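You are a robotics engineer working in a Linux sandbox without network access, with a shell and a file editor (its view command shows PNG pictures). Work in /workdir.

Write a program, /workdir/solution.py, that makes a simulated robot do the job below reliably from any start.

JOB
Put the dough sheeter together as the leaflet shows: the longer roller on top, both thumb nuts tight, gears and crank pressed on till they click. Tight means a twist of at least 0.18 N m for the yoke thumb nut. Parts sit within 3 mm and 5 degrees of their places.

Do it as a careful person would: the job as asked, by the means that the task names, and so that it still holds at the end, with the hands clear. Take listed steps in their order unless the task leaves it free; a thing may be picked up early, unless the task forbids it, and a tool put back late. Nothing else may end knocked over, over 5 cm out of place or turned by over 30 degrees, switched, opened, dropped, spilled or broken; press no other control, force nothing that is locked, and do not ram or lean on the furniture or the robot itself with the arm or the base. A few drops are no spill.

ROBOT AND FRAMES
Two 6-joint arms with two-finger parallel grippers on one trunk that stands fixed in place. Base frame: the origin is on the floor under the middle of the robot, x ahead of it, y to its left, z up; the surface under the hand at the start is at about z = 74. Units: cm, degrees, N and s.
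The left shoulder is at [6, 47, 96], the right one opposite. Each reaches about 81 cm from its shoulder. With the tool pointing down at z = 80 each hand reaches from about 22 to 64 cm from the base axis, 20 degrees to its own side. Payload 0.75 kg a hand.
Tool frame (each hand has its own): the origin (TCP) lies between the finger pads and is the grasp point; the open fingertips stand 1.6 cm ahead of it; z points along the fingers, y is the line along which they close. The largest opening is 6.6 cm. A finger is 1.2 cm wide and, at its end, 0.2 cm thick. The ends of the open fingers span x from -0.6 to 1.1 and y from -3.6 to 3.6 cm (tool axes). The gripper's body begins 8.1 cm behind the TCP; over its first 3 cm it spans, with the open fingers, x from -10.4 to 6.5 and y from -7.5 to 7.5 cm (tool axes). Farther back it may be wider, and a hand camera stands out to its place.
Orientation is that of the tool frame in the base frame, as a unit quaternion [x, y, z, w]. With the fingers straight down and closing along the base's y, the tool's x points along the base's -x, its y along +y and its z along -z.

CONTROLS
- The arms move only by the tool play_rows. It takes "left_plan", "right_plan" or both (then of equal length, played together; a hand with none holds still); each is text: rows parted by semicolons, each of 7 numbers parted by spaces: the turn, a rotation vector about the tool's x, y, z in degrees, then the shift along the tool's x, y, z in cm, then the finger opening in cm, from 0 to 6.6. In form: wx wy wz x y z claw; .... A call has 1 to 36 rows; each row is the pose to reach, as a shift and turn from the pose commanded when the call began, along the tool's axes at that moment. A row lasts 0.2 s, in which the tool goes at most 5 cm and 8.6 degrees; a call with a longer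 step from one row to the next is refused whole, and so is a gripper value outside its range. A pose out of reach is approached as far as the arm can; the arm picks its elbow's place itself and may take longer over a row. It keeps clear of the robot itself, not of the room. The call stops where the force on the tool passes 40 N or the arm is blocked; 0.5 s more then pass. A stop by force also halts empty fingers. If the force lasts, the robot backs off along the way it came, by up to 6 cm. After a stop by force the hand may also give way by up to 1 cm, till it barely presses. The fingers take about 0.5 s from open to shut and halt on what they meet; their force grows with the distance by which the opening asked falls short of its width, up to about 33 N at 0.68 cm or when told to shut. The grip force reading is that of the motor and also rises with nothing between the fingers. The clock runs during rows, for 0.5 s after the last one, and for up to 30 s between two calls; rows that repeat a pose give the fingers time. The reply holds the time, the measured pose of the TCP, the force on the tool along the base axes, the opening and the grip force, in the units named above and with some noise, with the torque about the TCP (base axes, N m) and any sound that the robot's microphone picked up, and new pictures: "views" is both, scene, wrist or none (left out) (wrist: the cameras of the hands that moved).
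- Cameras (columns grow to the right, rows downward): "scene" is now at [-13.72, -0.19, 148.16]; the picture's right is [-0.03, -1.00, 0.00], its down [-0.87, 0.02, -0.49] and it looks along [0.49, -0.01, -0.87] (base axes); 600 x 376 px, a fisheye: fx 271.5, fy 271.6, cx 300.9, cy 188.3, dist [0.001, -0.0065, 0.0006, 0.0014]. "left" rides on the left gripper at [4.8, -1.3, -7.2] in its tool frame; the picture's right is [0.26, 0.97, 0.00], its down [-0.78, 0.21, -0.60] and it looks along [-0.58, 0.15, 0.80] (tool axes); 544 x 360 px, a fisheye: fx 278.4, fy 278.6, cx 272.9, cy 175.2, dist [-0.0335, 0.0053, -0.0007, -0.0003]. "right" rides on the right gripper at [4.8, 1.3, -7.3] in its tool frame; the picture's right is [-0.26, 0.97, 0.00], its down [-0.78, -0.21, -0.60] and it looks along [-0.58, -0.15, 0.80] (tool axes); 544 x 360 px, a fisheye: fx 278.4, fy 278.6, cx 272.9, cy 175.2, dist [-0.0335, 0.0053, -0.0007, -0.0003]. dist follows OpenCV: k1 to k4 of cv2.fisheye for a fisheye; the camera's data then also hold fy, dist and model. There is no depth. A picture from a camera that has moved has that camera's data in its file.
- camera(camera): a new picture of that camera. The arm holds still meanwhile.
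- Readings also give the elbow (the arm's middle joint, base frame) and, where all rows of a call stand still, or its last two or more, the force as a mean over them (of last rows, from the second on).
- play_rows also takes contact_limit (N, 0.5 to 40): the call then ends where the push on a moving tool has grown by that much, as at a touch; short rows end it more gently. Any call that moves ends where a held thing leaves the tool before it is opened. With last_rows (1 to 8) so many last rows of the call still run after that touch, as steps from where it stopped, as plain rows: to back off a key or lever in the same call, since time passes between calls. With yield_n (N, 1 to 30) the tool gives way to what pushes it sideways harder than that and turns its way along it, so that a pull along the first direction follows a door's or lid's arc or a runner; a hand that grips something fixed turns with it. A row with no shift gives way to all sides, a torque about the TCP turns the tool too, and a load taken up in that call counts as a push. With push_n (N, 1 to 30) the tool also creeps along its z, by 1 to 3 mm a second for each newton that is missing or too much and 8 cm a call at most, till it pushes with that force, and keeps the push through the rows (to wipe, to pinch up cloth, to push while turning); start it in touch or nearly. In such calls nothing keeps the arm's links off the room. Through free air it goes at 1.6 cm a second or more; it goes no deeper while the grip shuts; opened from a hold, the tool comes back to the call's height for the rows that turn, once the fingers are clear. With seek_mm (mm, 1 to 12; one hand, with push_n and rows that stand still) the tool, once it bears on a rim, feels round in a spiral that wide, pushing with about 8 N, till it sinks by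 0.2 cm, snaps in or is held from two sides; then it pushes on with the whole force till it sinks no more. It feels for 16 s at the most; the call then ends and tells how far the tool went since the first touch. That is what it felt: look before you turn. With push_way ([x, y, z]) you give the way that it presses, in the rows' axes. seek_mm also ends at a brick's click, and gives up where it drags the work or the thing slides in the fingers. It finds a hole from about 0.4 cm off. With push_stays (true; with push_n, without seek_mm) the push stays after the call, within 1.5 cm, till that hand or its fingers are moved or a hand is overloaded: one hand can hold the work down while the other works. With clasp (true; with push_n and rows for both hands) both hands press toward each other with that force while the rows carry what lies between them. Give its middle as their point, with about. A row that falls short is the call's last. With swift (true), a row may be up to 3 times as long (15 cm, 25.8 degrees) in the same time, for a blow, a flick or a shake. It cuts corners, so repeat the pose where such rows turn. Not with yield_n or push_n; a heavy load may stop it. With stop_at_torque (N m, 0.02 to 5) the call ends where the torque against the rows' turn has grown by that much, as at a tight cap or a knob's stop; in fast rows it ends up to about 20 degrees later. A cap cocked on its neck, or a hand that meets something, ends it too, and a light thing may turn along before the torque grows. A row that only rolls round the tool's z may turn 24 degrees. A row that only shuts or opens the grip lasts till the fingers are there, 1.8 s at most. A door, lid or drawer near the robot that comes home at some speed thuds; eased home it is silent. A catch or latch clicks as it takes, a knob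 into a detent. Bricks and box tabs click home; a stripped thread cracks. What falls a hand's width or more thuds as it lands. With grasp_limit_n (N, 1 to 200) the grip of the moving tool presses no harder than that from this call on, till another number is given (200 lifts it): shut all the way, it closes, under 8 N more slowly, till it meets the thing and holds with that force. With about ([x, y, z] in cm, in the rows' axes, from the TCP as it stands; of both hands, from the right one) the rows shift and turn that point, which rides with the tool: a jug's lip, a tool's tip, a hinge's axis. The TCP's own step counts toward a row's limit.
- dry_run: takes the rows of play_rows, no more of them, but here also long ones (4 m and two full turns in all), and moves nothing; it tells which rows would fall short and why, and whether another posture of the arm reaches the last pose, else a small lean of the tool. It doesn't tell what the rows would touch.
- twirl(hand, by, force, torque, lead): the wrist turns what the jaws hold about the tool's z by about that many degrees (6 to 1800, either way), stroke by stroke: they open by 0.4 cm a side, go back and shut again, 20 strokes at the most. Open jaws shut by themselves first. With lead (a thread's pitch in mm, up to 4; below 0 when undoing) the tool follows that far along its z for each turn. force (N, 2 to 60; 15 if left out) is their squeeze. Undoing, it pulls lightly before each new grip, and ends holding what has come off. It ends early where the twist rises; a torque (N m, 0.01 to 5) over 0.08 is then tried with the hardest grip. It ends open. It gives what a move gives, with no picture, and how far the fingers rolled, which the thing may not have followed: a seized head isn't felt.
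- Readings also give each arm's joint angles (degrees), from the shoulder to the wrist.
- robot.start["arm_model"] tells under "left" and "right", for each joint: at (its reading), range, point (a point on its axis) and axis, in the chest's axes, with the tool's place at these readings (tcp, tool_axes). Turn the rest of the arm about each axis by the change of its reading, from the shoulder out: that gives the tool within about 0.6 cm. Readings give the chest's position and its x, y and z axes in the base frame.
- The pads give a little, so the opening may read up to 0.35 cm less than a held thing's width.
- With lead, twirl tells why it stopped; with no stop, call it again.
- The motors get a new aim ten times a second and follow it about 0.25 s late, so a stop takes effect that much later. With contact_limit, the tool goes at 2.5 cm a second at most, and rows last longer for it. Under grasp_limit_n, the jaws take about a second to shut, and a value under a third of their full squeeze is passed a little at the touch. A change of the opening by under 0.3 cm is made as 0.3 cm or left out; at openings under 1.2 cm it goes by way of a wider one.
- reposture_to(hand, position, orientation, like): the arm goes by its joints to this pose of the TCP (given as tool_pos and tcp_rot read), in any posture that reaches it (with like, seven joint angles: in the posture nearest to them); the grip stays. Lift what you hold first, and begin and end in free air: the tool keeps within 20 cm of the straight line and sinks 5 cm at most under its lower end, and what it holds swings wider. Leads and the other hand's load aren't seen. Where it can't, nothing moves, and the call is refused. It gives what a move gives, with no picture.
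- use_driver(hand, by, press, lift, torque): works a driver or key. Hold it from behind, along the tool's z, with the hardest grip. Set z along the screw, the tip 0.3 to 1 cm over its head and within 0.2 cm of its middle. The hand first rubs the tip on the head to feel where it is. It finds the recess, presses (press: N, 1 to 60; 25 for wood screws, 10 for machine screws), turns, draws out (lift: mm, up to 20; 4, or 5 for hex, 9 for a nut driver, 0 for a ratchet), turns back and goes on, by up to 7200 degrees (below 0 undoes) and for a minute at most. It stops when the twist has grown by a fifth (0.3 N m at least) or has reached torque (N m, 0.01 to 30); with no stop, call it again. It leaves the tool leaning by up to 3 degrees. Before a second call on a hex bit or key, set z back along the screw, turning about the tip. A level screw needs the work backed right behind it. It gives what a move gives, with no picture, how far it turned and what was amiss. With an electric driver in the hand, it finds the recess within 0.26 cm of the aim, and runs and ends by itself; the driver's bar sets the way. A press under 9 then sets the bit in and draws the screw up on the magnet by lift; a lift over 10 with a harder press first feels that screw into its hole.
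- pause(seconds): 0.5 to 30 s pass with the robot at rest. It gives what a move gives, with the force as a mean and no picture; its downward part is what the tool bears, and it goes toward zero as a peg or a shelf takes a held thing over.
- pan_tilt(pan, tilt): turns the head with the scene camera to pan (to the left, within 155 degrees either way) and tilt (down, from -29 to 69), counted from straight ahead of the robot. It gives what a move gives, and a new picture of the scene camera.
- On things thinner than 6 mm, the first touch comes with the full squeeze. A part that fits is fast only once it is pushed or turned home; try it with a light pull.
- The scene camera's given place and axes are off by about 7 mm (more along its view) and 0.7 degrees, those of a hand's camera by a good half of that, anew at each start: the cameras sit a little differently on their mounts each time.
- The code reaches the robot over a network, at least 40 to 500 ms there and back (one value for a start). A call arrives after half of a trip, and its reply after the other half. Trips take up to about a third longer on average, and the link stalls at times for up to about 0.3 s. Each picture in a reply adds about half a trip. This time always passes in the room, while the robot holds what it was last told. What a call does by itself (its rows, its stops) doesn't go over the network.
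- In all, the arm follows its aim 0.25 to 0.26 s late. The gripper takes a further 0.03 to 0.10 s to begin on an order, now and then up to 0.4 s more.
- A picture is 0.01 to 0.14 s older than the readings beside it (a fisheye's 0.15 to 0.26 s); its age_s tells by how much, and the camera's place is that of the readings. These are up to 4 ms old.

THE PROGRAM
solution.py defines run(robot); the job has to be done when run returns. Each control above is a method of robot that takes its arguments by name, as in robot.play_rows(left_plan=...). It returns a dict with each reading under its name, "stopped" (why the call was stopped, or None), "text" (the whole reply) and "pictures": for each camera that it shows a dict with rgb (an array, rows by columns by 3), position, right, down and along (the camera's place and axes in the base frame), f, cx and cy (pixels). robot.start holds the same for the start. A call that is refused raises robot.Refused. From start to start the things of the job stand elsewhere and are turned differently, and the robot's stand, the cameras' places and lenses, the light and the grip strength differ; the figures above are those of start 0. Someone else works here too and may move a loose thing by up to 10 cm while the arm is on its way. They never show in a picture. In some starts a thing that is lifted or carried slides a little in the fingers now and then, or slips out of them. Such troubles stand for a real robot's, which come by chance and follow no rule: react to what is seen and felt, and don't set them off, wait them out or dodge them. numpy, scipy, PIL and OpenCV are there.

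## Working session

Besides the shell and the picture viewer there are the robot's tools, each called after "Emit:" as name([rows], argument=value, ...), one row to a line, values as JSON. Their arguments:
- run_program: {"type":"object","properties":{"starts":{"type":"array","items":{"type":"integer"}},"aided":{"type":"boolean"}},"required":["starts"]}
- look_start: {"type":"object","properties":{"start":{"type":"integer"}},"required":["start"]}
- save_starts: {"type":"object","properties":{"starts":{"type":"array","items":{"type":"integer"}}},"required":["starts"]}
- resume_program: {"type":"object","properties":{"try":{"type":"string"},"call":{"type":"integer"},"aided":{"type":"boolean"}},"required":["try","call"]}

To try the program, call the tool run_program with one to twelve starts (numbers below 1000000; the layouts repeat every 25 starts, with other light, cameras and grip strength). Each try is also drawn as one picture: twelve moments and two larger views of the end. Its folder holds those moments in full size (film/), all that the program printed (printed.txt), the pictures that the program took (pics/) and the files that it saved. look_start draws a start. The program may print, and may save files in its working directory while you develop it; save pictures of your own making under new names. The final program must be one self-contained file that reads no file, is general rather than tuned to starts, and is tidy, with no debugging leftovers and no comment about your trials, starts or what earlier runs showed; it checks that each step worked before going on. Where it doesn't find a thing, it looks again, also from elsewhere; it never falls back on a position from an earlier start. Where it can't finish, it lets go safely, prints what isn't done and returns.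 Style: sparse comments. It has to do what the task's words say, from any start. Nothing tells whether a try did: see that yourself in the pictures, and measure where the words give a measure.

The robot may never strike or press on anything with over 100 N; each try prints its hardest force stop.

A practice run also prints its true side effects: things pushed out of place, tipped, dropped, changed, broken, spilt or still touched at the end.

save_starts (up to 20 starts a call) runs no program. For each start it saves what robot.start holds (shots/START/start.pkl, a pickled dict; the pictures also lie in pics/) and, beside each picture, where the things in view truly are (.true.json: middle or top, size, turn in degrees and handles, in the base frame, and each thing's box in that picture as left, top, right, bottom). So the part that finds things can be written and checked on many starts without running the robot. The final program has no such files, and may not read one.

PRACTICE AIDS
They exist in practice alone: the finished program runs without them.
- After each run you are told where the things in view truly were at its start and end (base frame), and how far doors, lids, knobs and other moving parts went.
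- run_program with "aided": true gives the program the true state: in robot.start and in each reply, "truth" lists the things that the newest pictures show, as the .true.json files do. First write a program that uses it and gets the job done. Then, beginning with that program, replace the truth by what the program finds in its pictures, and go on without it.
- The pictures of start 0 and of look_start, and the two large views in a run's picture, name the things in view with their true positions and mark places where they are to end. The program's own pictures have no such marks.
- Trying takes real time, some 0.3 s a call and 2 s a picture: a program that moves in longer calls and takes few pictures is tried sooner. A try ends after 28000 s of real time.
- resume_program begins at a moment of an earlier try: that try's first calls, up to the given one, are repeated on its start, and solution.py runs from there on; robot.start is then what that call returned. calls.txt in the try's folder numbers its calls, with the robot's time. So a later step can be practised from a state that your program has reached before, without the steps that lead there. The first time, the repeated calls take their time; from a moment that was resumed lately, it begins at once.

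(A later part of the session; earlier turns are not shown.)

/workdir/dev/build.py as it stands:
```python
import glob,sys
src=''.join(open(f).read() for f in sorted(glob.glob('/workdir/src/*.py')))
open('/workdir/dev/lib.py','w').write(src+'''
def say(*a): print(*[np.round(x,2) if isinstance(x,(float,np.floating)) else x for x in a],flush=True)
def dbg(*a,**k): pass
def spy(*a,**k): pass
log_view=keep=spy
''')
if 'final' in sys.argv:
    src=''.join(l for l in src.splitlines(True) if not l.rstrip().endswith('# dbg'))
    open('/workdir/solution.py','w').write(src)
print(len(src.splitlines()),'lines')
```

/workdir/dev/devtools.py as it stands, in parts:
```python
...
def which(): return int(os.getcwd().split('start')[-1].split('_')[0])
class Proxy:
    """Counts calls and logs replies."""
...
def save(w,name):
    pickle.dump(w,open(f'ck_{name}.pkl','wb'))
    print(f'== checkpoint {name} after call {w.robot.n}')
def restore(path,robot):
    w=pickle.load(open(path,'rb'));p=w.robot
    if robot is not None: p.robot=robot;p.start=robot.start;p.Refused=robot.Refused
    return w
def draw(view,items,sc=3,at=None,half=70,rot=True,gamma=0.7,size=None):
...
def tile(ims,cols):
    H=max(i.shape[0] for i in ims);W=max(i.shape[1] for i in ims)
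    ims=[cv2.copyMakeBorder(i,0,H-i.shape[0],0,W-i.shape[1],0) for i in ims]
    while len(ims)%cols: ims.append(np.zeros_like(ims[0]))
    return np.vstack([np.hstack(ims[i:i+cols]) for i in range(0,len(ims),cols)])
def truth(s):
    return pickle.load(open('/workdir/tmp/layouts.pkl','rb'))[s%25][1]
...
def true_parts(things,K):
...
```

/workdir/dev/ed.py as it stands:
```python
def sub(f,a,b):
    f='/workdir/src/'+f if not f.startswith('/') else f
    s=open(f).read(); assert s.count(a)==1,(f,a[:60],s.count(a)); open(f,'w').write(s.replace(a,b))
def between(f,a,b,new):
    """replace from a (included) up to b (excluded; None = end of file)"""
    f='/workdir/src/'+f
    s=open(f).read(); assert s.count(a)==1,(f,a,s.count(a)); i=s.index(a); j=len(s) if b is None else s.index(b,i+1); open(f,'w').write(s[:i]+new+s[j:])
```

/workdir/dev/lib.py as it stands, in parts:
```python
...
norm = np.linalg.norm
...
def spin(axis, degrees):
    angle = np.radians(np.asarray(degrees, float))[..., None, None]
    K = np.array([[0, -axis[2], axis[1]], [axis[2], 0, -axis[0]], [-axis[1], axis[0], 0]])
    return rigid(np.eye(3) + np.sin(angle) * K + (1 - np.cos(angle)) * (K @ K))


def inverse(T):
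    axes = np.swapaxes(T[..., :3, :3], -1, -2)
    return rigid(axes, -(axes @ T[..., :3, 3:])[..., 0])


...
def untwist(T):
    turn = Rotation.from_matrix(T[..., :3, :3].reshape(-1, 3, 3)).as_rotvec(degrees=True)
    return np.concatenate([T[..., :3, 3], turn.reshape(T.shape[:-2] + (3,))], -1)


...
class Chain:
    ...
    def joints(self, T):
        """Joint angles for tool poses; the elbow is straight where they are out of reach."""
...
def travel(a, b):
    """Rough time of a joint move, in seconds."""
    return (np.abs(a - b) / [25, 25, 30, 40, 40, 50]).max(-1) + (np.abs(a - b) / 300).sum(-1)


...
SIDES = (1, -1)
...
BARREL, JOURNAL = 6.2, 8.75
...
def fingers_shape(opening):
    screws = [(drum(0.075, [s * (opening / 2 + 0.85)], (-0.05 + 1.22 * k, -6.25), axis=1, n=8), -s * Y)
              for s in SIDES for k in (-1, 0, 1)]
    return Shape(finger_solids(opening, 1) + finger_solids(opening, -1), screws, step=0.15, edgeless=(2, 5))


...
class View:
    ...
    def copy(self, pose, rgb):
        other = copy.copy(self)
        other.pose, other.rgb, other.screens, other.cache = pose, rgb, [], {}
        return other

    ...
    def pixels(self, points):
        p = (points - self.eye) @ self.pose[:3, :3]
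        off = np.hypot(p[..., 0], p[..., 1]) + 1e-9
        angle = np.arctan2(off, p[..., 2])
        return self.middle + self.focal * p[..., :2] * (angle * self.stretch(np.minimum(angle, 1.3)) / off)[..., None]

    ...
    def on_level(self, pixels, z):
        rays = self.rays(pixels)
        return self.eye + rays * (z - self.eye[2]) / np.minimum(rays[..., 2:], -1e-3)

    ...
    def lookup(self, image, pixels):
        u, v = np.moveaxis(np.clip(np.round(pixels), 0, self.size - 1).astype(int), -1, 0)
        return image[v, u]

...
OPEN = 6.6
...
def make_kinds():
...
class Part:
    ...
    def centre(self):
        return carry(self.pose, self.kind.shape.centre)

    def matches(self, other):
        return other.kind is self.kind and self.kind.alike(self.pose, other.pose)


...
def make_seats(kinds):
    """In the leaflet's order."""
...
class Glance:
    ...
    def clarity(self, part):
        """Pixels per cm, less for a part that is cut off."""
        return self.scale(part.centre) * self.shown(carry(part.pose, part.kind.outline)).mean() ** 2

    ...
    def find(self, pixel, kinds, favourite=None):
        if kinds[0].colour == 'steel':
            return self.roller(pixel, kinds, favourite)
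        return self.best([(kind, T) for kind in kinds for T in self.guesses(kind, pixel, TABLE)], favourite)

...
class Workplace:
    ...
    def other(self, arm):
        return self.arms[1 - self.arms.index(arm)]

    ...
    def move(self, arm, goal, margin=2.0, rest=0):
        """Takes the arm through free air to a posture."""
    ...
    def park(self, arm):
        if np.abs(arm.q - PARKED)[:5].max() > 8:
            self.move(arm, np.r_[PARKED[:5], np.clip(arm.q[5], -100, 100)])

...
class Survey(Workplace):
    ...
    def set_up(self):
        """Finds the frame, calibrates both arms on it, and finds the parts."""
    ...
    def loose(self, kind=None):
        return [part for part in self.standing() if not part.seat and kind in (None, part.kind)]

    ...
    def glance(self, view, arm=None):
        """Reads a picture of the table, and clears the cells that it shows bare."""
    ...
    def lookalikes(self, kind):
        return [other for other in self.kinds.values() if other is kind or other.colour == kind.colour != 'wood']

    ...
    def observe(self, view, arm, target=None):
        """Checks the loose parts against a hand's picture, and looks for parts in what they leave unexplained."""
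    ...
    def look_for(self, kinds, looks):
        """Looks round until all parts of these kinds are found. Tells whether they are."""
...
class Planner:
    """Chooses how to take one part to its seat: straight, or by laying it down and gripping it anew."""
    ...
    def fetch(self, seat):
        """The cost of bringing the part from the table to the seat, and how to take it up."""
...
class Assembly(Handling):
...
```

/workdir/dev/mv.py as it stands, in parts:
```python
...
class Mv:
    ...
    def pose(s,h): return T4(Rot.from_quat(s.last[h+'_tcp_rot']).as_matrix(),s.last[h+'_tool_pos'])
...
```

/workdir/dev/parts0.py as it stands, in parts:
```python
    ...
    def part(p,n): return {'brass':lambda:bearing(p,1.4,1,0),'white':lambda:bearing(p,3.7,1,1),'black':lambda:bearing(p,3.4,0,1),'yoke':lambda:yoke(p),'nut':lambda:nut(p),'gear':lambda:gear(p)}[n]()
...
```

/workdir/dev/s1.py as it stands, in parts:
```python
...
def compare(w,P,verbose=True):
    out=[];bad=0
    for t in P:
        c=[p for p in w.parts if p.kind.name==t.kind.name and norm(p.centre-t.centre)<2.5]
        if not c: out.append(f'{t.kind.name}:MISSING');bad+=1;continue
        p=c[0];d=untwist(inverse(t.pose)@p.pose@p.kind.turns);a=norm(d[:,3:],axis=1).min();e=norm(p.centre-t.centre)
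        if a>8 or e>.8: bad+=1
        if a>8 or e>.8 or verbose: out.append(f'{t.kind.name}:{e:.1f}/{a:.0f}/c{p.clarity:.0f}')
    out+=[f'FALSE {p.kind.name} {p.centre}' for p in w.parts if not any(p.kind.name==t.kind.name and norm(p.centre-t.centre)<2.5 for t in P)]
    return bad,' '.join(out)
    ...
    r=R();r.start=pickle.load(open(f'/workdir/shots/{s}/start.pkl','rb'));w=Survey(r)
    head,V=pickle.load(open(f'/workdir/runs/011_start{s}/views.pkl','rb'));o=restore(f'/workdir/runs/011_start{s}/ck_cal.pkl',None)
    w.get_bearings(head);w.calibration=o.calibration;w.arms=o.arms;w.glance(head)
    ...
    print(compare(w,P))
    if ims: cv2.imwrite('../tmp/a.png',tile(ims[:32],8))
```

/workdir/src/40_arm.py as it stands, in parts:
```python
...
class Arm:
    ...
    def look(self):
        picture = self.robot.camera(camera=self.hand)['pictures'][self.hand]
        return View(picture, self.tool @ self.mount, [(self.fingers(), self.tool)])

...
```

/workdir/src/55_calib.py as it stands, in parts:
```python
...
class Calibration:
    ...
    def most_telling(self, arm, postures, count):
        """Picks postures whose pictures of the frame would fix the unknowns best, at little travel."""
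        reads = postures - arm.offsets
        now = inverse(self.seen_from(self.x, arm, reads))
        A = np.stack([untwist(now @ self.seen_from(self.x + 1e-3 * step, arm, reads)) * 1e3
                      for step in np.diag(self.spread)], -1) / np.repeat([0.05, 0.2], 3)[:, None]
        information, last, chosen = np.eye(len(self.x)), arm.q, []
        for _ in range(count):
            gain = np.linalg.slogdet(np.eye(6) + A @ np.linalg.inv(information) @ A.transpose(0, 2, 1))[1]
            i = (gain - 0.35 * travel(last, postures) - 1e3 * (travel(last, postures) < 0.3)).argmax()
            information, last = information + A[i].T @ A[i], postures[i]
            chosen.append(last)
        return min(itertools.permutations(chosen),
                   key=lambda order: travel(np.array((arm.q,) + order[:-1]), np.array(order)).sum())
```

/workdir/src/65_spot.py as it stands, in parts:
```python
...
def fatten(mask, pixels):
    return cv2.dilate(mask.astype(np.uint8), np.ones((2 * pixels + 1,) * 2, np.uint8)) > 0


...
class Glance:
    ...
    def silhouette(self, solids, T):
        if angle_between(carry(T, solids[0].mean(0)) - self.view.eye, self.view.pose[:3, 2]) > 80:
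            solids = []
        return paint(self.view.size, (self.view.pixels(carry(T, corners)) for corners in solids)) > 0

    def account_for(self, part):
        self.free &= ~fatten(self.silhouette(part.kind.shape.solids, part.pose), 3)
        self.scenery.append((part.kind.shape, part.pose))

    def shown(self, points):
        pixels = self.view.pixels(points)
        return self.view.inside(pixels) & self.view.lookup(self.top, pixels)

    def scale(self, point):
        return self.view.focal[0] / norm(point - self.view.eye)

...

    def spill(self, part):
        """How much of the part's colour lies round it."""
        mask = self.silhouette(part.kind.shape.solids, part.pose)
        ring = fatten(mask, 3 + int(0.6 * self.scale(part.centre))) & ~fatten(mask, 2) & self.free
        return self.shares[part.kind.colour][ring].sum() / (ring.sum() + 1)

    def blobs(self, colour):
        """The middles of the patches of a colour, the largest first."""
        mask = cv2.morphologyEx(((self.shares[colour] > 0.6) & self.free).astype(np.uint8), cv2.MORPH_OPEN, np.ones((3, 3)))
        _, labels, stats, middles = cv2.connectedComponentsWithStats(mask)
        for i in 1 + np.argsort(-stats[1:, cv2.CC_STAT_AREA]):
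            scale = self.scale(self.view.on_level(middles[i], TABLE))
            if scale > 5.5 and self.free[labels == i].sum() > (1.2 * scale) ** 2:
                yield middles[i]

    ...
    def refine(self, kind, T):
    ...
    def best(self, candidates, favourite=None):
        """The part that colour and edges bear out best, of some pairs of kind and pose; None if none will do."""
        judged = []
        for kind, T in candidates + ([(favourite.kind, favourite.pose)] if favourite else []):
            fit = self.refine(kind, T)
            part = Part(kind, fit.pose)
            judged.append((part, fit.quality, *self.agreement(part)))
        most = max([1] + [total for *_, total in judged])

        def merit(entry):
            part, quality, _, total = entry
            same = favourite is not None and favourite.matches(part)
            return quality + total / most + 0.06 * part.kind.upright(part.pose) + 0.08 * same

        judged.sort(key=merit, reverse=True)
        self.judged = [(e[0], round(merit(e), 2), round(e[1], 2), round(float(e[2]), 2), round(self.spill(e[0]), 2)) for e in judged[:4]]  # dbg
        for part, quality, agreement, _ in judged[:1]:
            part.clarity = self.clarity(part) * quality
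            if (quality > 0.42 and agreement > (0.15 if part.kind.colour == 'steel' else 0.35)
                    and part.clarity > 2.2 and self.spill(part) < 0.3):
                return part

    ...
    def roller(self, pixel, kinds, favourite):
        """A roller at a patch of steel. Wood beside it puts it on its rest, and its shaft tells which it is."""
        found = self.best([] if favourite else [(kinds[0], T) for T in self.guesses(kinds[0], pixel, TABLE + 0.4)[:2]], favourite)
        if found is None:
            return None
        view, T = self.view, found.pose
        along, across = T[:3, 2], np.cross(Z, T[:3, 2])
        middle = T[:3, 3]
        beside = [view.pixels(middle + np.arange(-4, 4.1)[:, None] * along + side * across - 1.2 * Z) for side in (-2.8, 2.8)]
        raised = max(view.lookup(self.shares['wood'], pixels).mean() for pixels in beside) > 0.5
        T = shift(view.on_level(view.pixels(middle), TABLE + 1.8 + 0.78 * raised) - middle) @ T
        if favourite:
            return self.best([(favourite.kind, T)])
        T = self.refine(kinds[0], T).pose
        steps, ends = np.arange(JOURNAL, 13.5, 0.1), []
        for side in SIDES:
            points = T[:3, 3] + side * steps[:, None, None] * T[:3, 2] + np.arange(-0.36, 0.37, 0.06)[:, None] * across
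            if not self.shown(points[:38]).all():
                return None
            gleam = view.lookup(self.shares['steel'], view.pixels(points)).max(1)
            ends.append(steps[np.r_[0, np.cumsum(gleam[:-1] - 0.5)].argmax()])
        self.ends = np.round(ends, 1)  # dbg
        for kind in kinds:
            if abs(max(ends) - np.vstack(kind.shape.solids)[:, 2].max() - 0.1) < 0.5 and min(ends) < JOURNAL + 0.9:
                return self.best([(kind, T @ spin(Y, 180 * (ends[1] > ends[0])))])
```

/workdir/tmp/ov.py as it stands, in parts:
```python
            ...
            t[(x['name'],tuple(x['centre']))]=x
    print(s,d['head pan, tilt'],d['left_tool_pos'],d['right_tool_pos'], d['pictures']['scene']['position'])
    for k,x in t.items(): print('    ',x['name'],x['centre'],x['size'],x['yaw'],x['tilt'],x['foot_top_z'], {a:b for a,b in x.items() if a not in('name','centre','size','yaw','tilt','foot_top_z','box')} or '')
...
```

View /workdir/tmp/a.png

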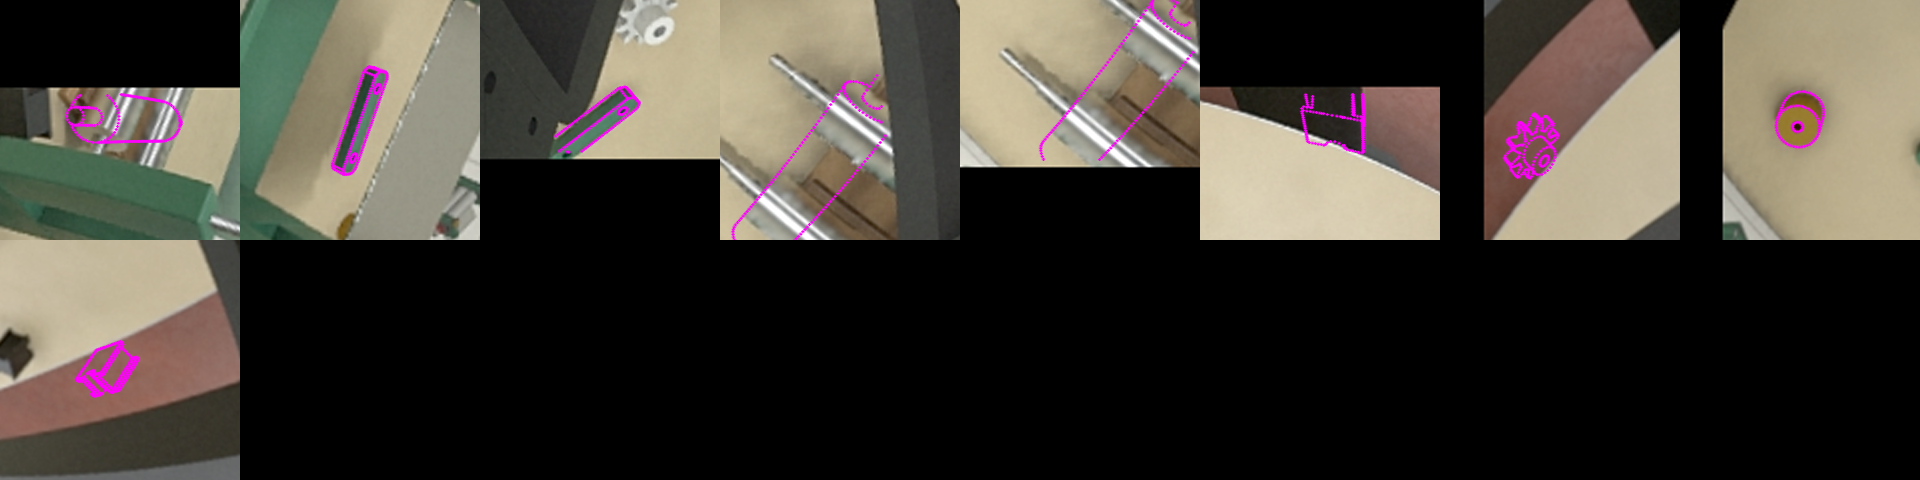

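```bash
cd /workdir/dev; python - <<'E'
from ed import *
f='65_spot.py'
between(f,"    def spill(self","    def blobs(self",'''    def surround(self, part):
        """How much of what lies round the part is table."""
        mask = self.silhouette(part.kind.shape.solids, part.pose)
        ring = fatten(mask, 3 + int(0.6 * self.scale(part.centre))) & ~fatten(mask, 2) & self.free
        return (self.shares['table'] + self.shares['wood'] * (part.kind.colour == 'steel'))[ring].sum() / (ring.sum() + 1)

''')
sub(f,"round(self.spill(e[0]), 2)","round(float(self.surround(e[0])), 2)")
sub(f,'''            if (quality > 0.42 and agreement > (0.15 if part.kind.colour == 'steel' else 0.35)
                    and part.clarity > 2.2 and self.spill(part) < 0.3):
''','''            known = favourite is not None and favourite.matches(part)
            if (quality > 0.5 - 0.08 * known and agreement > (0.3 if known or part.kind.shape.radius > 6 else 0.45)
                    and (known or (part.clarity > 2.2 and self.surround(part) > 0.55))):
''')
sub(f,"""        T = self.refine(kinds[0], T).pose
""","""        found.pose = T = self.refine(kinds[0], T).pose
""")
between(f,"        steps, ends = np.arange",None,'''        steps, ends = np.arange(JOURNAL, 13.5, 0.1), []
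        for side in SIDES:
            points = T[:3, 3] + side * steps[:, None, None] * T[:3, 2] + np.arange(-0.36, 0.37, 0.06)[:, None] * across
            gleam = view.lookup(self.shares['steel'], view.pixels(points)).max(1)
            ends.append(steps[np.r_[0, np.cumsum(gleam[:-1] - 0.5)].argmax()] if self.shown(points[:38]).all() else 99)
        self.ends = np.round(ends, 1)  # dbg
        for kind in kinds:
            if abs(max(ends) - np.vstack(kind.shape.solids)[:, 2].max() - 0.1) < 0.5 and min(ends) < JOURNAL + 0.9:
                return self.best([(kind, T @ spin(Y, 180 * (ends[1] > ends[0])))])
        self.account_for(found)
        return None
''')
sub('55_calib.py',"- 1e3 * (travel(last, postures) < 0.3)).argmax()","- 1e3 * (travel(postures[:, None], np.array([last] + chosen)).min(1) < 0.5)).argmax()")
E
python build.py; cat > exp.py <<'E'
from devtools import *
n_dbg=[0];n_view=[0]
def dbg(name,view,items,at,half=80):
    n_dbg[0]+=1;cv2.imwrite(f'dbg_{n_dbg[0]:03d}_{name}.png',draw(view,items,at=at,half=half,size=380))
def pack(parts): return [(p.kind.name,p.pose,p.clarity,p.seat and p.seat.name) for p in parts]
def log_view(w,view,arm,target):
    n_view[0]+=1;v=copy.copy(view);v.cache={};v.screens=[]
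    pickle.dump(dict(view=v,arm=arm.hand,width=arm.width,screen=view.screens[0][1],q=[a.read for a in w.arms],parts=pack(w.parts),target=target and w.parts.index(target),n=w.robot.n),open(f'view_{n_view[0]:03d}.pkl','wb'))
def keep(w,name): save(w,name)
def start(robot):
    lib.dbg=dbg;lib.log_view=log_view;lib.keep=keep
    return Assembly(Proxy(robot))
def resume(path,robot):
    if robot is not None: lib.dbg=dbg;lib.log_view=log_view;lib.keep=keep
    w=restore('/workdir/runs/'+path,robot);K=make_kinds();S=make_seats(K)
    for p in w.parts:
        p.kind=K[p.kind.name];p.seat=p.seat and [s for s in S if s.name==p.seat.name][0]
    w.kinds,w.seats=K,S
    return w
def extra(arm): return arm.reply['text'].split('head pan')[1].split('\n')[1:]
def compare(w,P,verbose=False):
    out=[];bad=0
    off=np.median([min((p.centre-t.centre for p in w.parts if p.kind.name==t.kind.name),key=norm,default=np.zeros(3)) for t in P],0)
    for t in P:
        c=[p for p in w.parts if p.kind.name==t.kind.name and norm(p.centre-t.centre)<2.5]
        if not c: out.append(f'{t.kind.name}:MISSING');bad+=1;continue
        p=c[0];d=untwist(inverse(t.pose)@p.pose@p.kind.turns);a=norm(d[:,3:],axis=1).min();e=norm(p.centre-t.centre-off)
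        if a>8 or e>.6: bad+=1
        if a>8 or e>.6 or verbose: out.append(f'{t.kind.name}:{e:.1f}/{a:.0f}/c{p.clarity:.0f}')
    out+=[f'EXTRA {p.kind.name} {p.centre[:2].round()}' for p in w.parts if not any(p.kind.name==t.kind.name and norm(p.centre-t.centre)<2.5 for t in P)]
    return f'bad {bad} off {off} '+' '.join(out)
E
sed -i '/^def compare/,/return bad/d' s1.py
cat > ../solution.py <<'E'
import sys; sys.path.insert(0,'/workdir/dev')
from exp import *
def run(robot):
    w=start(robot);t0=time.process_time()
    w.set_up();P=true_parts(truth(which()),w.kinds)
    say('survey',len(w.parts),'views',n_view[0],'t',max(a.reply['t'] for a in w.arms),'cpu',time.process_time()-t0,compare(w,P));save(w,'survey')
    for kind in list(w.kinds.values())[:-1]:
      seat=[s for s in w.seats if s.kind is kind][0]
      for c in [p.centre for p in w.loose(kind)]:
        p=min(w.loose(kind),key=lambda p:norm(p.centre-c),default=None)
        if p is None: continue
        cost,a,b=Planner(w,p).fetch(seat)
        if a is None: say('no plan',kind.name,p.centre);continue
        try:
            w.park(w.other(a.arm));a.arm.opening=min(OPEN,a.width+1.8)
            w.move(a.arm,a.arm.chain.joints(a.clear),rest=2)
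        except Setback as e: say(kind.name,e);continue
        w.observe(a.arm.look(),a.arm,p)
        m=[x for x in w.loose(kind) if x.matches(p)]
        if not m or len(w.parts)!=16: say(kind.name,'changed',p.centre,[x.centre for x in w.loose(kind)],len(w.parts));w.look_for(w.kinds.values(),6);say(' then',len(w.parts),n_view[0])
    say('end',compare(w,P));save(w,'end')
E
```

```text
2262 lines
```

Emit:
run_program(starts=[1,2,3,4])

```text
start 1: the program crashed; ended at 872 s after 271 calls; force stops 0; side effects: none; picture: runs/029_start1/film.png
truly, at the start (base frame, cm): brass bottom bearing middle [38.8, 27.5, 74.7], turned -12.0 degrees; brass bottom bearing middle [39.9, -17.4, 74.7], turned 58.0 degrees; white middle bearing middle [42.4, -3.2, 75.9], turned -179.0 degrees; white middle bearing middle [44.6, 24.3, 75.9], turned 133.0 degrees; black top bearing middle [46.6, 38.9, 75.7], turned 37.0 degrees; black top bearing middle [63.3, 12.4, 75.7], turned 149.0 degrees; lower sheeter roller middle [57.0, 30.8, 76.6], turned -28.0 degrees; upper sheeter roller middle [63.4, 26.5, 76.6], turned 152.0 degrees; green sheeter yoke middle [51.8, -20.4, 74.5], turned -156.0 degrees; yoke thumb nut middle [58.9, -36.9, 74.6], turned 127.0 degrees; yoke thumb nut middle [52.8, -32.1, 74.6], turned -1.0 degrees; white sheeter gear middle [40.9, -29.4, 75.1], turned -159.0 degrees; red sheeter gear middle [62.5, -50.2, 75.1], turned 66.0 degrees; sheeter crank middle [63.8, -25.6, 75.0], turned 41.0 degrees
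truly, at the end (base frame, cm): brass bottom bearing middle [38.8, 27.5, 74.7], turned -12.0 degrees; brass bottom bearing middle [39.9, -17.4, 74.7], turned 58.0 degrees; white middle bearing middle [42.4, -3.2, 75.9], turned -179.0 degrees; white middle bearing middle [44.6, 24.3, 75.9], turned 133.0 degrees; black top bearing middle [46.6, 38.9, 75.7], turned 37.0 degrees; black top bearing middle [63.3, 12.4, 75.7], turned 149.0 degrees; lower sheeter roller middle [57.0, 30.8, 76.6], turned -28.0 degrees; upper sheeter roller middle [63.4, 26.5, 76.6], turned 152.0 degrees; green sheeter yoke middle [51.8, -20.4, 74.5], turned -156.0 degrees; yoke thumb nut middle [58.9, -36.9, 74.6], turned 127.0 degrees; yoke thumb nut middle [52.8, -32.1, 74.6], turned -1.0 degrees; white sheeter gear middle [40.9, -29.4, 75.1], turned -159.0 degrees; red sheeter gear middle [62.5, -50.2, 75.1], turned 66.0 degrees; sheeter crank middle [63.8, -25.6, 75.0], turned 41.0 degrees; roller rest middle [60.8, 29.8, 74.7], turned -118.0 degrees
== checkpoint cal after call 38
survey 14 views 34 t 294.2 cpu 47.43 bad 2 off [-0.54 -0.26 -0.  ] lower roller:MISSING upper roller:MISSING EXTRA yoke [ 67. -15.]
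== checkpoint survey after call 95
bottom bearing changed [ 39.34 -17.61  74.7 ] [array([38.36, 27.32, 74.7 ]), array([ 39.38, -17.63,  74.63])] 13
 then 13 41
bottom bearing changed [38.36 27.32 74.7 ] [array([ 39.38, -17.63,  74.63]), array([38.35, 27.41, 74.65])] 13
 then 14 48
middle bearing changed [41.76 -3.52 75.85] [array([44.07, 24.08, 75.85]), array([41.86, -3.42, 75.85])] 14
 then 14 55
middle bearing changed [44.07 24.08 75.85] [array([41.86, -3.42, 75.85]), array([44.06, 24.02, 75.86])] 14
 then 15 62
top bearing changed [62.76 12.3  75.68] [array([46.21, 38.7 , 75.7 ]), array([62.78, 12.17, 75.65])] 15
 then 15 69
top bearing changed [46.21 38.7  75.7 ] [array([62.78, 12.17, 75.65]), array([46.16, 38.72, 75.69])] 15
 then 15 76
lower roller changed [56.17 30.86 75.8 ] [array([56.49, 30.49, 76.52])] 15
 then 15 83
yoke changed [ 51.25 -20.72  74.49] [array([ 67.05, -14.44,  74.5 ]), array([ 51.29, -20.72,  74.44])] 15
 then 15 90
yoke changed [ 67.05 -14.44  74.5 ] [array([ 51.29, -20.72,  74.44]), array([ 66.98, -14.45,  74.48])] 15
Traceback (most recent call last):
  File "solution.py", line 20, in run
    if not m or len(w.parts)!=16: say(kind.name,'changed',p.centre,[x.centre for x in w.loose(kind)],len(w.parts));w.look_for(w.kinds.values(),6);say(' then',len(w.parts),n_view[0])
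                                                                                                                   ~~~~~~~~~~^^^^^^^^^^^^^^^^^^^^
  File "/workdir/dev/lib.py", line 1758, in look_for
    arm, q = self.best_viewpoint()
             ~~~~~~~~~~~~~~~~~~~^^
  File "/workdir/dev/lib.py", line 1748, in best_viewpoint
    raise Setback('there is no room to look round')
lib.Setback: there is no room to look round

start 2: the program ran to its end; ended at 408 s after 132 calls; force stops 0; side effects: none; picture: runs/029_start2/film.png
truly, at the start (base frame, cm): brass bottom bearing middle [46.8, 14.6, 74.7], turned -78.0 degrees; brass bottom bearing middle [31.0, -5.7, 74.7], turned -73.0 degrees; white middle bearing middle [29.3, 11.7, 75.9], turned -89.0 degrees; white middle bearing middle [31.6, 38.5, 75.9], turned 113.0 degrees; black top bearing middle [24.7, 6.4, 75.7], turned 153.0 degrees; black top bearing middle [36.7, 17.9, 75.7], turned -102.0 degrees; lower sheeter roller middle [42.3, 31.1, 76.6], turned -16.0 degrees; upper sheeter roller middle [49.5, 28.3, 76.6], turned 164.0 degrees; green sheeter yoke middle [25.5, -5.3, 74.5], turned 5.0 degrees; green sheeter yoke middle [63.7, -29.9, 74.5], turned -17.0 degrees; yoke thumb nut middle [51.5, -35.3, 74.6], turned -130.0 degrees; yoke thumb nut middle [28.8, -40.3, 74.6], turned 61.0 degrees; white sheeter gear middle [44.3, -34.3, 75.1], turned 4.0 degrees; red sheeter gear middle [32.5, -27.9, 75.1], turned -46.0 degrees; sheeter crank middle [44.0, -21.3, 75.0], turned 130.0 degrees; roller rest middle [46.3, 31.0, 74.7], turned -106.0 degrees
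truly, at the end (base frame, cm): brass bottom bearing middle [46.8, 14.6, 74.7], turned -78.0 degrees; brass bottom bearing middle [31.0, -5.7, 74.7], turned -73.0 degrees; white middle bearing middle [29.3, 11.7, 75.9], turned -89.0 degrees; white middle bearing middle [31.6, 38.5, 75.9], turned 113.0 degrees; black top bearing middle [24.7, 6.4, 75.7], turned 153.0 degrees; black top bearing middle [36.7, 17.9, 75.7], turned -102.0 degrees; lower sheeter roller middle [42.3, 31.1, 76.6], turned -16.0 degrees; upper sheeter roller middle [49.5, 28.3, 76.6], turned 164.0 degrees; green sheeter yoke middle [25.5, -5.3, 74.5], turned 5.0 degrees; green sheeter yoke middle [63.7, -29.9, 74.5], turned -17.0 degrees; yoke thumb nut middle [51.5, -35.3, 74.6], turned -130.0 degrees; yoke thumb nut middle [28.8, -40.3, 74.6], turned 61.0 degrees; white sheeter gear middle [44.3, -34.3, 75.1], turned 4.0 degrees; red sheeter gear middle [32.5, -27.9, 75.1], turned -46.0 degrees; sheeter crank middle [44.0, -21.3, 75.0], turned 130.0 degrees; dough sheeter leaflet middle [76.5, 4.1, 87.3], turned -100.0 degrees
== checkpoint cal after call 37
survey 16 views 34 t 285.0 cpu 43.98 bad 0 off [0.12 0.34 0.  ] 
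== checkpoint survey after call 94
end bad 0 off [0.13 0.31 0.  ] 
== checkpoint end after call 132

start 3: the program ran to its end; ended at 695 s after 211 calls; force stops 0; side effects: none; picture: runs/029_start3/film.png
truly, at the start (base frame, cm): brass bottom bearing middle [33.6, 6.4, 74.7], turned -162.0 degrees; brass bottom bearing middle [60.2, 8.6, 74.7], turned 63.0 degrees; white middle bearing middle [32.8, -1.3, 75.9], turned -161.0 degrees; white middle bearing middle [35.1, 14.6, 75.9], turned -11.0 degrees; black top bearing middle [44.6, 37.1, 75.7], turned 152.0 degrees; black top bearing middle [34.1, 34.5, 75.7], turned -118.0 degrees; lower sheeter roller middle [51.8, 33.9, 76.6], turned -10.0 degrees; upper sheeter roller middle [59.3, 31.8, 76.6], turned 170.0 degrees; green sheeter yoke middle [54.2, -31.7, 74.5], turned -61.0 degrees; green sheeter yoke middle [34.7, -13.3, 74.5], turned 32.0 degrees; yoke thumb nut middle [43.0, -32.5, 74.6], turned -82.0 degrees; yoke thumb nut middle [60.6, -37.6, 74.6], turned -69.0 degrees; white sheeter gear middle [53.3, -17.2, 75.1], turned 6.0 degrees; red sheeter gear middle [34.8, -30.6, 75.1], turned -85.0 degrees; sheeter crank middle [46.9, -45.2, 75.0], turned 175.0 degrees
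truly, at the end (base frame, cm): brass bottom bearing middle [33.6, 6.4, 74.7], turned -162.0 degrees; brass bottom bearing middle [60.2, 8.6, 74.7], turned 63.0 degrees; white middle bearing middle [32.8, -1.3, 75.9], turned -161.0 degrees; white middle bearing middle [35.1, 14.6, 75.9], turned -11.0 degrees; black top bearing middle [44.6, 37.1, 75.7], turned 152.0 degrees; black top bearing middle [34.1, 34.5, 75.7], turned -118.0 degrees; lower sheeter roller middle [51.8, 33.9, 76.6], turned -10.0 degrees; upper sheeter roller middle [59.3, 31.8, 76.6], turned 170.0 degrees; green sheeter yoke middle [53.1, -24.2, 74.5], turned -57.0 degrees; green sheeter yoke middle [34.7, -13.3, 74.5], turned 32.0 degrees; yoke thumb nut middle [43.0, -32.5, 74.6], turned -82.0 degrees; yoke thumb nut middle [60.6, -37.6, 74.6], turned -69.0 degrees; white sheeter gear middle [53.3, -17.2, 75.1], turned 6.0 degrees; red sheeter gear middle [34.8, -30.6, 75.1], turned -85.0 degrees; sheeter crank middle [46.9, -45.2, 75.0], turned 175.0 degrees; roller rest middle [55.8, 34.1, 74.7], turned -100.0 degrees
== checkpoint cal after call 37
survey 15 views 34 t 310.3 cpu 55.16 bad 1 off [0.16 0.08 0.  ] lower roller:MISSING
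== checkpoint survey after call 95
bottom bearing changed [60.47  8.75 74.7 ] [array([33.68,  6.56, 74.7 ]), array([60.44,  8.61, 74.67])] 15
 then 15 41
bottom bearing changed [33.68  6.56 74.7 ] [array([60.44,  8.61, 74.67]), array([33.7 ,  6.61, 74.67])] 15
 then 15 48
middle bearing changed [35.27 14.69 75.85] [array([32.96, -1.15, 75.85]), array([35.26, 14.69, 75.86])] 15
 then 15 55
middle bearing changed [32.96 -1.15 75.85] [array([35.26, 14.69, 75.86]), array([32.97, -1.13, 75.86])] 15
 then 15 62
top bearing changed [44.83 37.28 75.7 ] [array([34.42, 34.65, 75.68]), array([44.87, 37.24, 75.69])] 15
 then 16 66
yoke changed [ 54.33 -31.68  74.51] [array([ 34.74, -13.11,  74.46]), array([ 53.47, -25.61,  74.48])] 16
 then 16 71
end bad 1 off [ 0.16  0.11 -0.01] yoke:MISSING EXTRA yoke [ 53. -24.]
== checkpoint end after call 211

start 4: the program ran to its end; ended at 1141 s after 328 calls; force stops 0; side effects: none; picture: runs/029_start4/film.png
truly, at the start (base frame, cm): brass bottom bearing middle [35.7, 2.2, 74.7], turned -3.0 degrees; brass bottom bearing middle [41.9, 22.2, 74.7], turned -6.0 degrees; white middle bearing middle [34.3, 10.0, 75.9], turned -147.0 degrees; white middle bearing middle [46.6, 42.9, 75.9], turned 83.0 degrees; black top bearing middle [34.6, 19.8, 75.7], turned -105.0 degrees; lower sheeter roller middle [58.2, 29.9, 76.6], turned -34.0 degrees; upper sheeter roller middle [64.1, 25.0, 76.6], turned 146.0 degrees; green sheeter yoke middle [46.3, -32.9, 74.5], turned 13.0 degrees; green sheeter yoke middle [57.3, -46.8, 74.5], turned 71.0 degrees; yoke thumb nut middle [38.8, -48.1, 74.6], turned 82.0 degrees; yoke thumb nut middle [40.1, -39.0, 74.6], turned -19.0 degrees; white sheeter gear middle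 [54.4, -21.8, 75.1], turned 89.0 degrees; red sheeter gear middle [62.6, -13.8, 75.1], turned 57.0 degrees; sheeter crank middle [75.5, -40.3, 75.0], turned -74.0 degrees
truly, at the end (base frame, cm): brass bottom bearing middle [35.7, 2.2, 74.7], turned -3.0 degrees; brass bottom bearing middle [41.9, 22.2, 74.7], turned -6.0 degrees; white middle bearing middle [34.3, 10.0, 75.9], turned -147.0 degrees; white middle bearing middle [46.6, 42.9, 75.9], turned 83.0 degrees; black top bearing middle [34.6, 19.8, 75.7], turned -105.0 degrees; black top bearing middle [63.1, -1.7, 75.7], turned -133.0 degrees; lower sheeter roller middle [58.2, 29.9, 76.6], turned -34.0 degrees; upper sheeter roller middle [64.1, 25.0, 76.6], turned 146.0 degrees; green sheeter yoke middle [46.3, -32.9, 74.5], turned 13.0 degrees; green sheeter yoke middle [57.3, -46.8, 74.5], turned 71.0 degrees; yoke thumb nut middle [38.8, -48.1, 74.6], turned 82.0 degrees; yoke thumb nut middle [40.1, -39.0, 74.6], turned -19.0 degrees; white sheeter gear middle [54.4, -21.8, 75.1], turned 89.0 degrees; red sheeter gear middle [62.6, -13.8, 75.1], turned 57.0 degrees; sheeter crank middle [75.5, -40.3, 75.0], turned -74.0 degrees; dough sheeter leaflet middle [81.0, -11.6, 87.3], turned -97.0 degrees
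== checkpoint cal after call 38
survey 15 views 34 t 342.8 cpu 53.47 bad 1 off [ 0.84 -0.31 -0.  ] lower roller:MISSING EXTRA top bearing [64. -2.]
== checkpoint survey after call 97
bottom bearing changed [36.54  1.98 74.69] [array([42.97, 22.03, 74.69]), array([36.67,  2.04, 74.66])] 15
 then 15 41
bottom bearing changed [42.97 22.03 74.69] [array([36.67,  2.04, 74.66]), array([42.97, 21.89, 74.67])] 15
 then 15 48
middle bearing changed [47.54 42.68 75.86] [array([35.35,  9.73, 75.85]), array([47.59, 42.73, 75.9 ])] 15
 then 15 55
middle bearing changed [35.35  9.73 75.85] [array([47.59, 42.73, 75.9 ]), array([35.32,  9.76, 75.88])] 15
 then 15 62
no plan top bearing [63.98 -1.93 75.7 ]
top bearing changed [35.5  19.45 75.7 ] [array([63.98, -1.93, 75.7 ])] 14
 then 15 69
upper roller changed [65.19 24.75 76.61] [array([65.18, 24.87, 76.63])] 15
 then 15 76
yoke changed [ 57.97 -47.24  74.49] [array([ 47.17, -33.21,  74.5 ]), array([ 58.07, -47.15,  74.4 ])] 15
 then 15 83
yoke changed [ 47.17 -33.21  74.5 ] [array([ 58.07, -47.15,  74.4 ]), array([ 47.11, -33.32,  74.43])] 15
 then 15 90
thumb nut changed [ 39.55 -48.41  74.6 ] [array([ 40.91, -39.29,  74.6 ]), array([ 39.53, -48.42,  74.6 ])] 15
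 then 15 97
thumb nut changed [ 40.91 -39.29  74.6 ] [array([ 39.53, -48.42,  74.6 ])] 14
 then 15 104
white gear changed [ 55.2  -22.16  75.09] [array([ 55.25, -22.09,  75.09])] 15
 then 16 108
end bad 0 off [ 0.85 -0.3  -0.  ] EXTRA top bearing [64. -2.]
== checkpoint end after call 328
```

```bash
cd /workdir/dev; cat > rp.py <<'E'
from exp import *
import glob
def views(run):
    for f in sorted(glob.glob(f'/workdir/runs/{run}/view_*.pkl')):
        d=pickle.load(open(f,'rb'));d['view'].screens=[(fingers_shape(d['width']),d['screen'])];d['k']=int(f[-7:-4]);yield d
def load(w,d,parts=True):
    for a,q in zip(w.arms,d['q']): a.read=q
    if parts:
        w.parts=[Part(w.kinds[n],T,seat=s and [x for x in w.seats if x.name==s][0],clarity=c) for n,T,c,s in d['parts']]
    return [a for a in w.arms if a.hand==d['arm']][0]
def show(g,tag):
    return [(p.kind.name[:6],*map(float,x)) for p,*x in getattr(g,'judged',[])[:3]]
E
cat > s2.py <<'E'
from rp import *
ims=[]
for run in sys.argv[1].split(','):
  w=resume(f'{run}/ck_cal.pkl',None);s=int(run.split('start')[1]);P=true_parts(truth(s),w.kinds)
  R=[p for p in P if p.kind.colour=='steel'];c=(R[0].centre+R[1].centre)/2
  for d in views(run):
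    if d['k']>int(sys.argv[2]): break
    arm=load(w,d);v=d['view'];g=w.glance(v,arm)
    if g is None or min(g.clarity(p) for p in R)<4.5: continue
    out=[];items=[]
    for px in itertools.islice(g.blobs('steel'),4):
        if min(norm((v.on_level(px,77)-p.centre)[:2]) for p in R)>7: continue
        g.ends=None;f=g.find(px,w.lookalikes(R[0].kind));out.append((f and f.kind.name[:3],g.ends,show(g,0)[:1]));items+=[(p.kind.shape,p.pose) for p,*_ in g.judged[:1]]
        if f: g.account_for(f)
    print(run,d['k'],[round(float(g.clarity(p)),1) for p in R],out)
    im=draw(v,items,at=c,half=130,size=390,rot=False);cv2.putText(im,f'{s}/{d["k"]}',(4,16),0,.55,(255,255,0),2);ims.append(im)
cv2.imwrite('../tmp/a.png',tile(ims[:15],5))
E
python s2.py 029_start1,029_start2,029_start3,029_start4 34 | cut -c1-330
```

```text
029_start1 5 [5.9, 5.8] []
029_start1 17 [8.9, 6.5] [(None, array([99.,  9.]), [('lower ', 1.64, 0.58, 0.8, 0.88)]), (None, array([99, 99]), [('lower ', 1.71, 0.65, 0.75, 0.74)]), (None, None, [('lower ', 1.4, 0.34, 0.23, 0.86)])]
029_start1 20 [6.6, 4.7] [('low', array([10.8,  8.8]), [('lower ', 1.65, 0.59, 0.56, 0.98)]), (None, array([99. ,  8.8]), [('lower ', 1.64, 0.58, 0.59, 0.96)])]
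029_start2 13 [4.6, 6.1] [(None, array([12.3, 99. ]), [('lower ', 1.6, 0.54, 0.63, 0.97)])]
029_start2 32 [11.0, 14.9] [(None, array([99. ,  9.1]), [('lower ', 1.66, 0.6, 0.72, 0.97)]), ('low', array([11. ,  9.2]), [('lower ', 1.75, 0.69, 0.67, 0.93)])]
029_start3 16 [10.7, 10.6] [('upp', array([12.6,  8.8]), [('upper ', 1.65, 0.59, 0.77, 0.94)]), (None, array([11.1, 99. ]), [('lower ', 1.65, 0.59, 0.76, 0.79)]), (None, None, [('lower ', 1.33, 0.27, 0.34, 0.79)])]
029_start3 28 [8.6, 4.5] [(None, array([99, 99]), [('lower ', 1.63, 0.57, 0.5, 0.9)]), (None, array([12.3, 99. ]), [('lower ', 1.7, 0.64, 0.5, 0.82)])]
029_start3 34 [5.5, 4.5] []
029_start4 13 [5.8, 5.7] []
029_start4 16 [8.1, 7.0] [(None, array([11.1, 99. ]), [('lower ', 1.67, 0.61, 0.63, 0.98)]), ('upp', array([12.7,  8.8]), [('upper ', 1.66, 0.6, 0.66, 0.97)])]
029_start4 23 [6.9, 8.2] [(None, array([99, 99]), [('lower ', 1.67, 0.61, 0.76, 0.8)]), (None, array([99, 99]), [('lower ', 1.7, 0.64, 0.73, 0.79)]), (None, None, [('lower ', 1.37, 0.31, 0.19, 0.86)])]
029_start4 33 [6.8, 11.4] [('upp', array([12.4,  9.4]), [('upper ', 1.62, 0.56, 0.68, 0.96)]), (None, array([99. ,  9.4]), [('lower ', 1.6, 0.54, 0.74, 0.92)])]
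```

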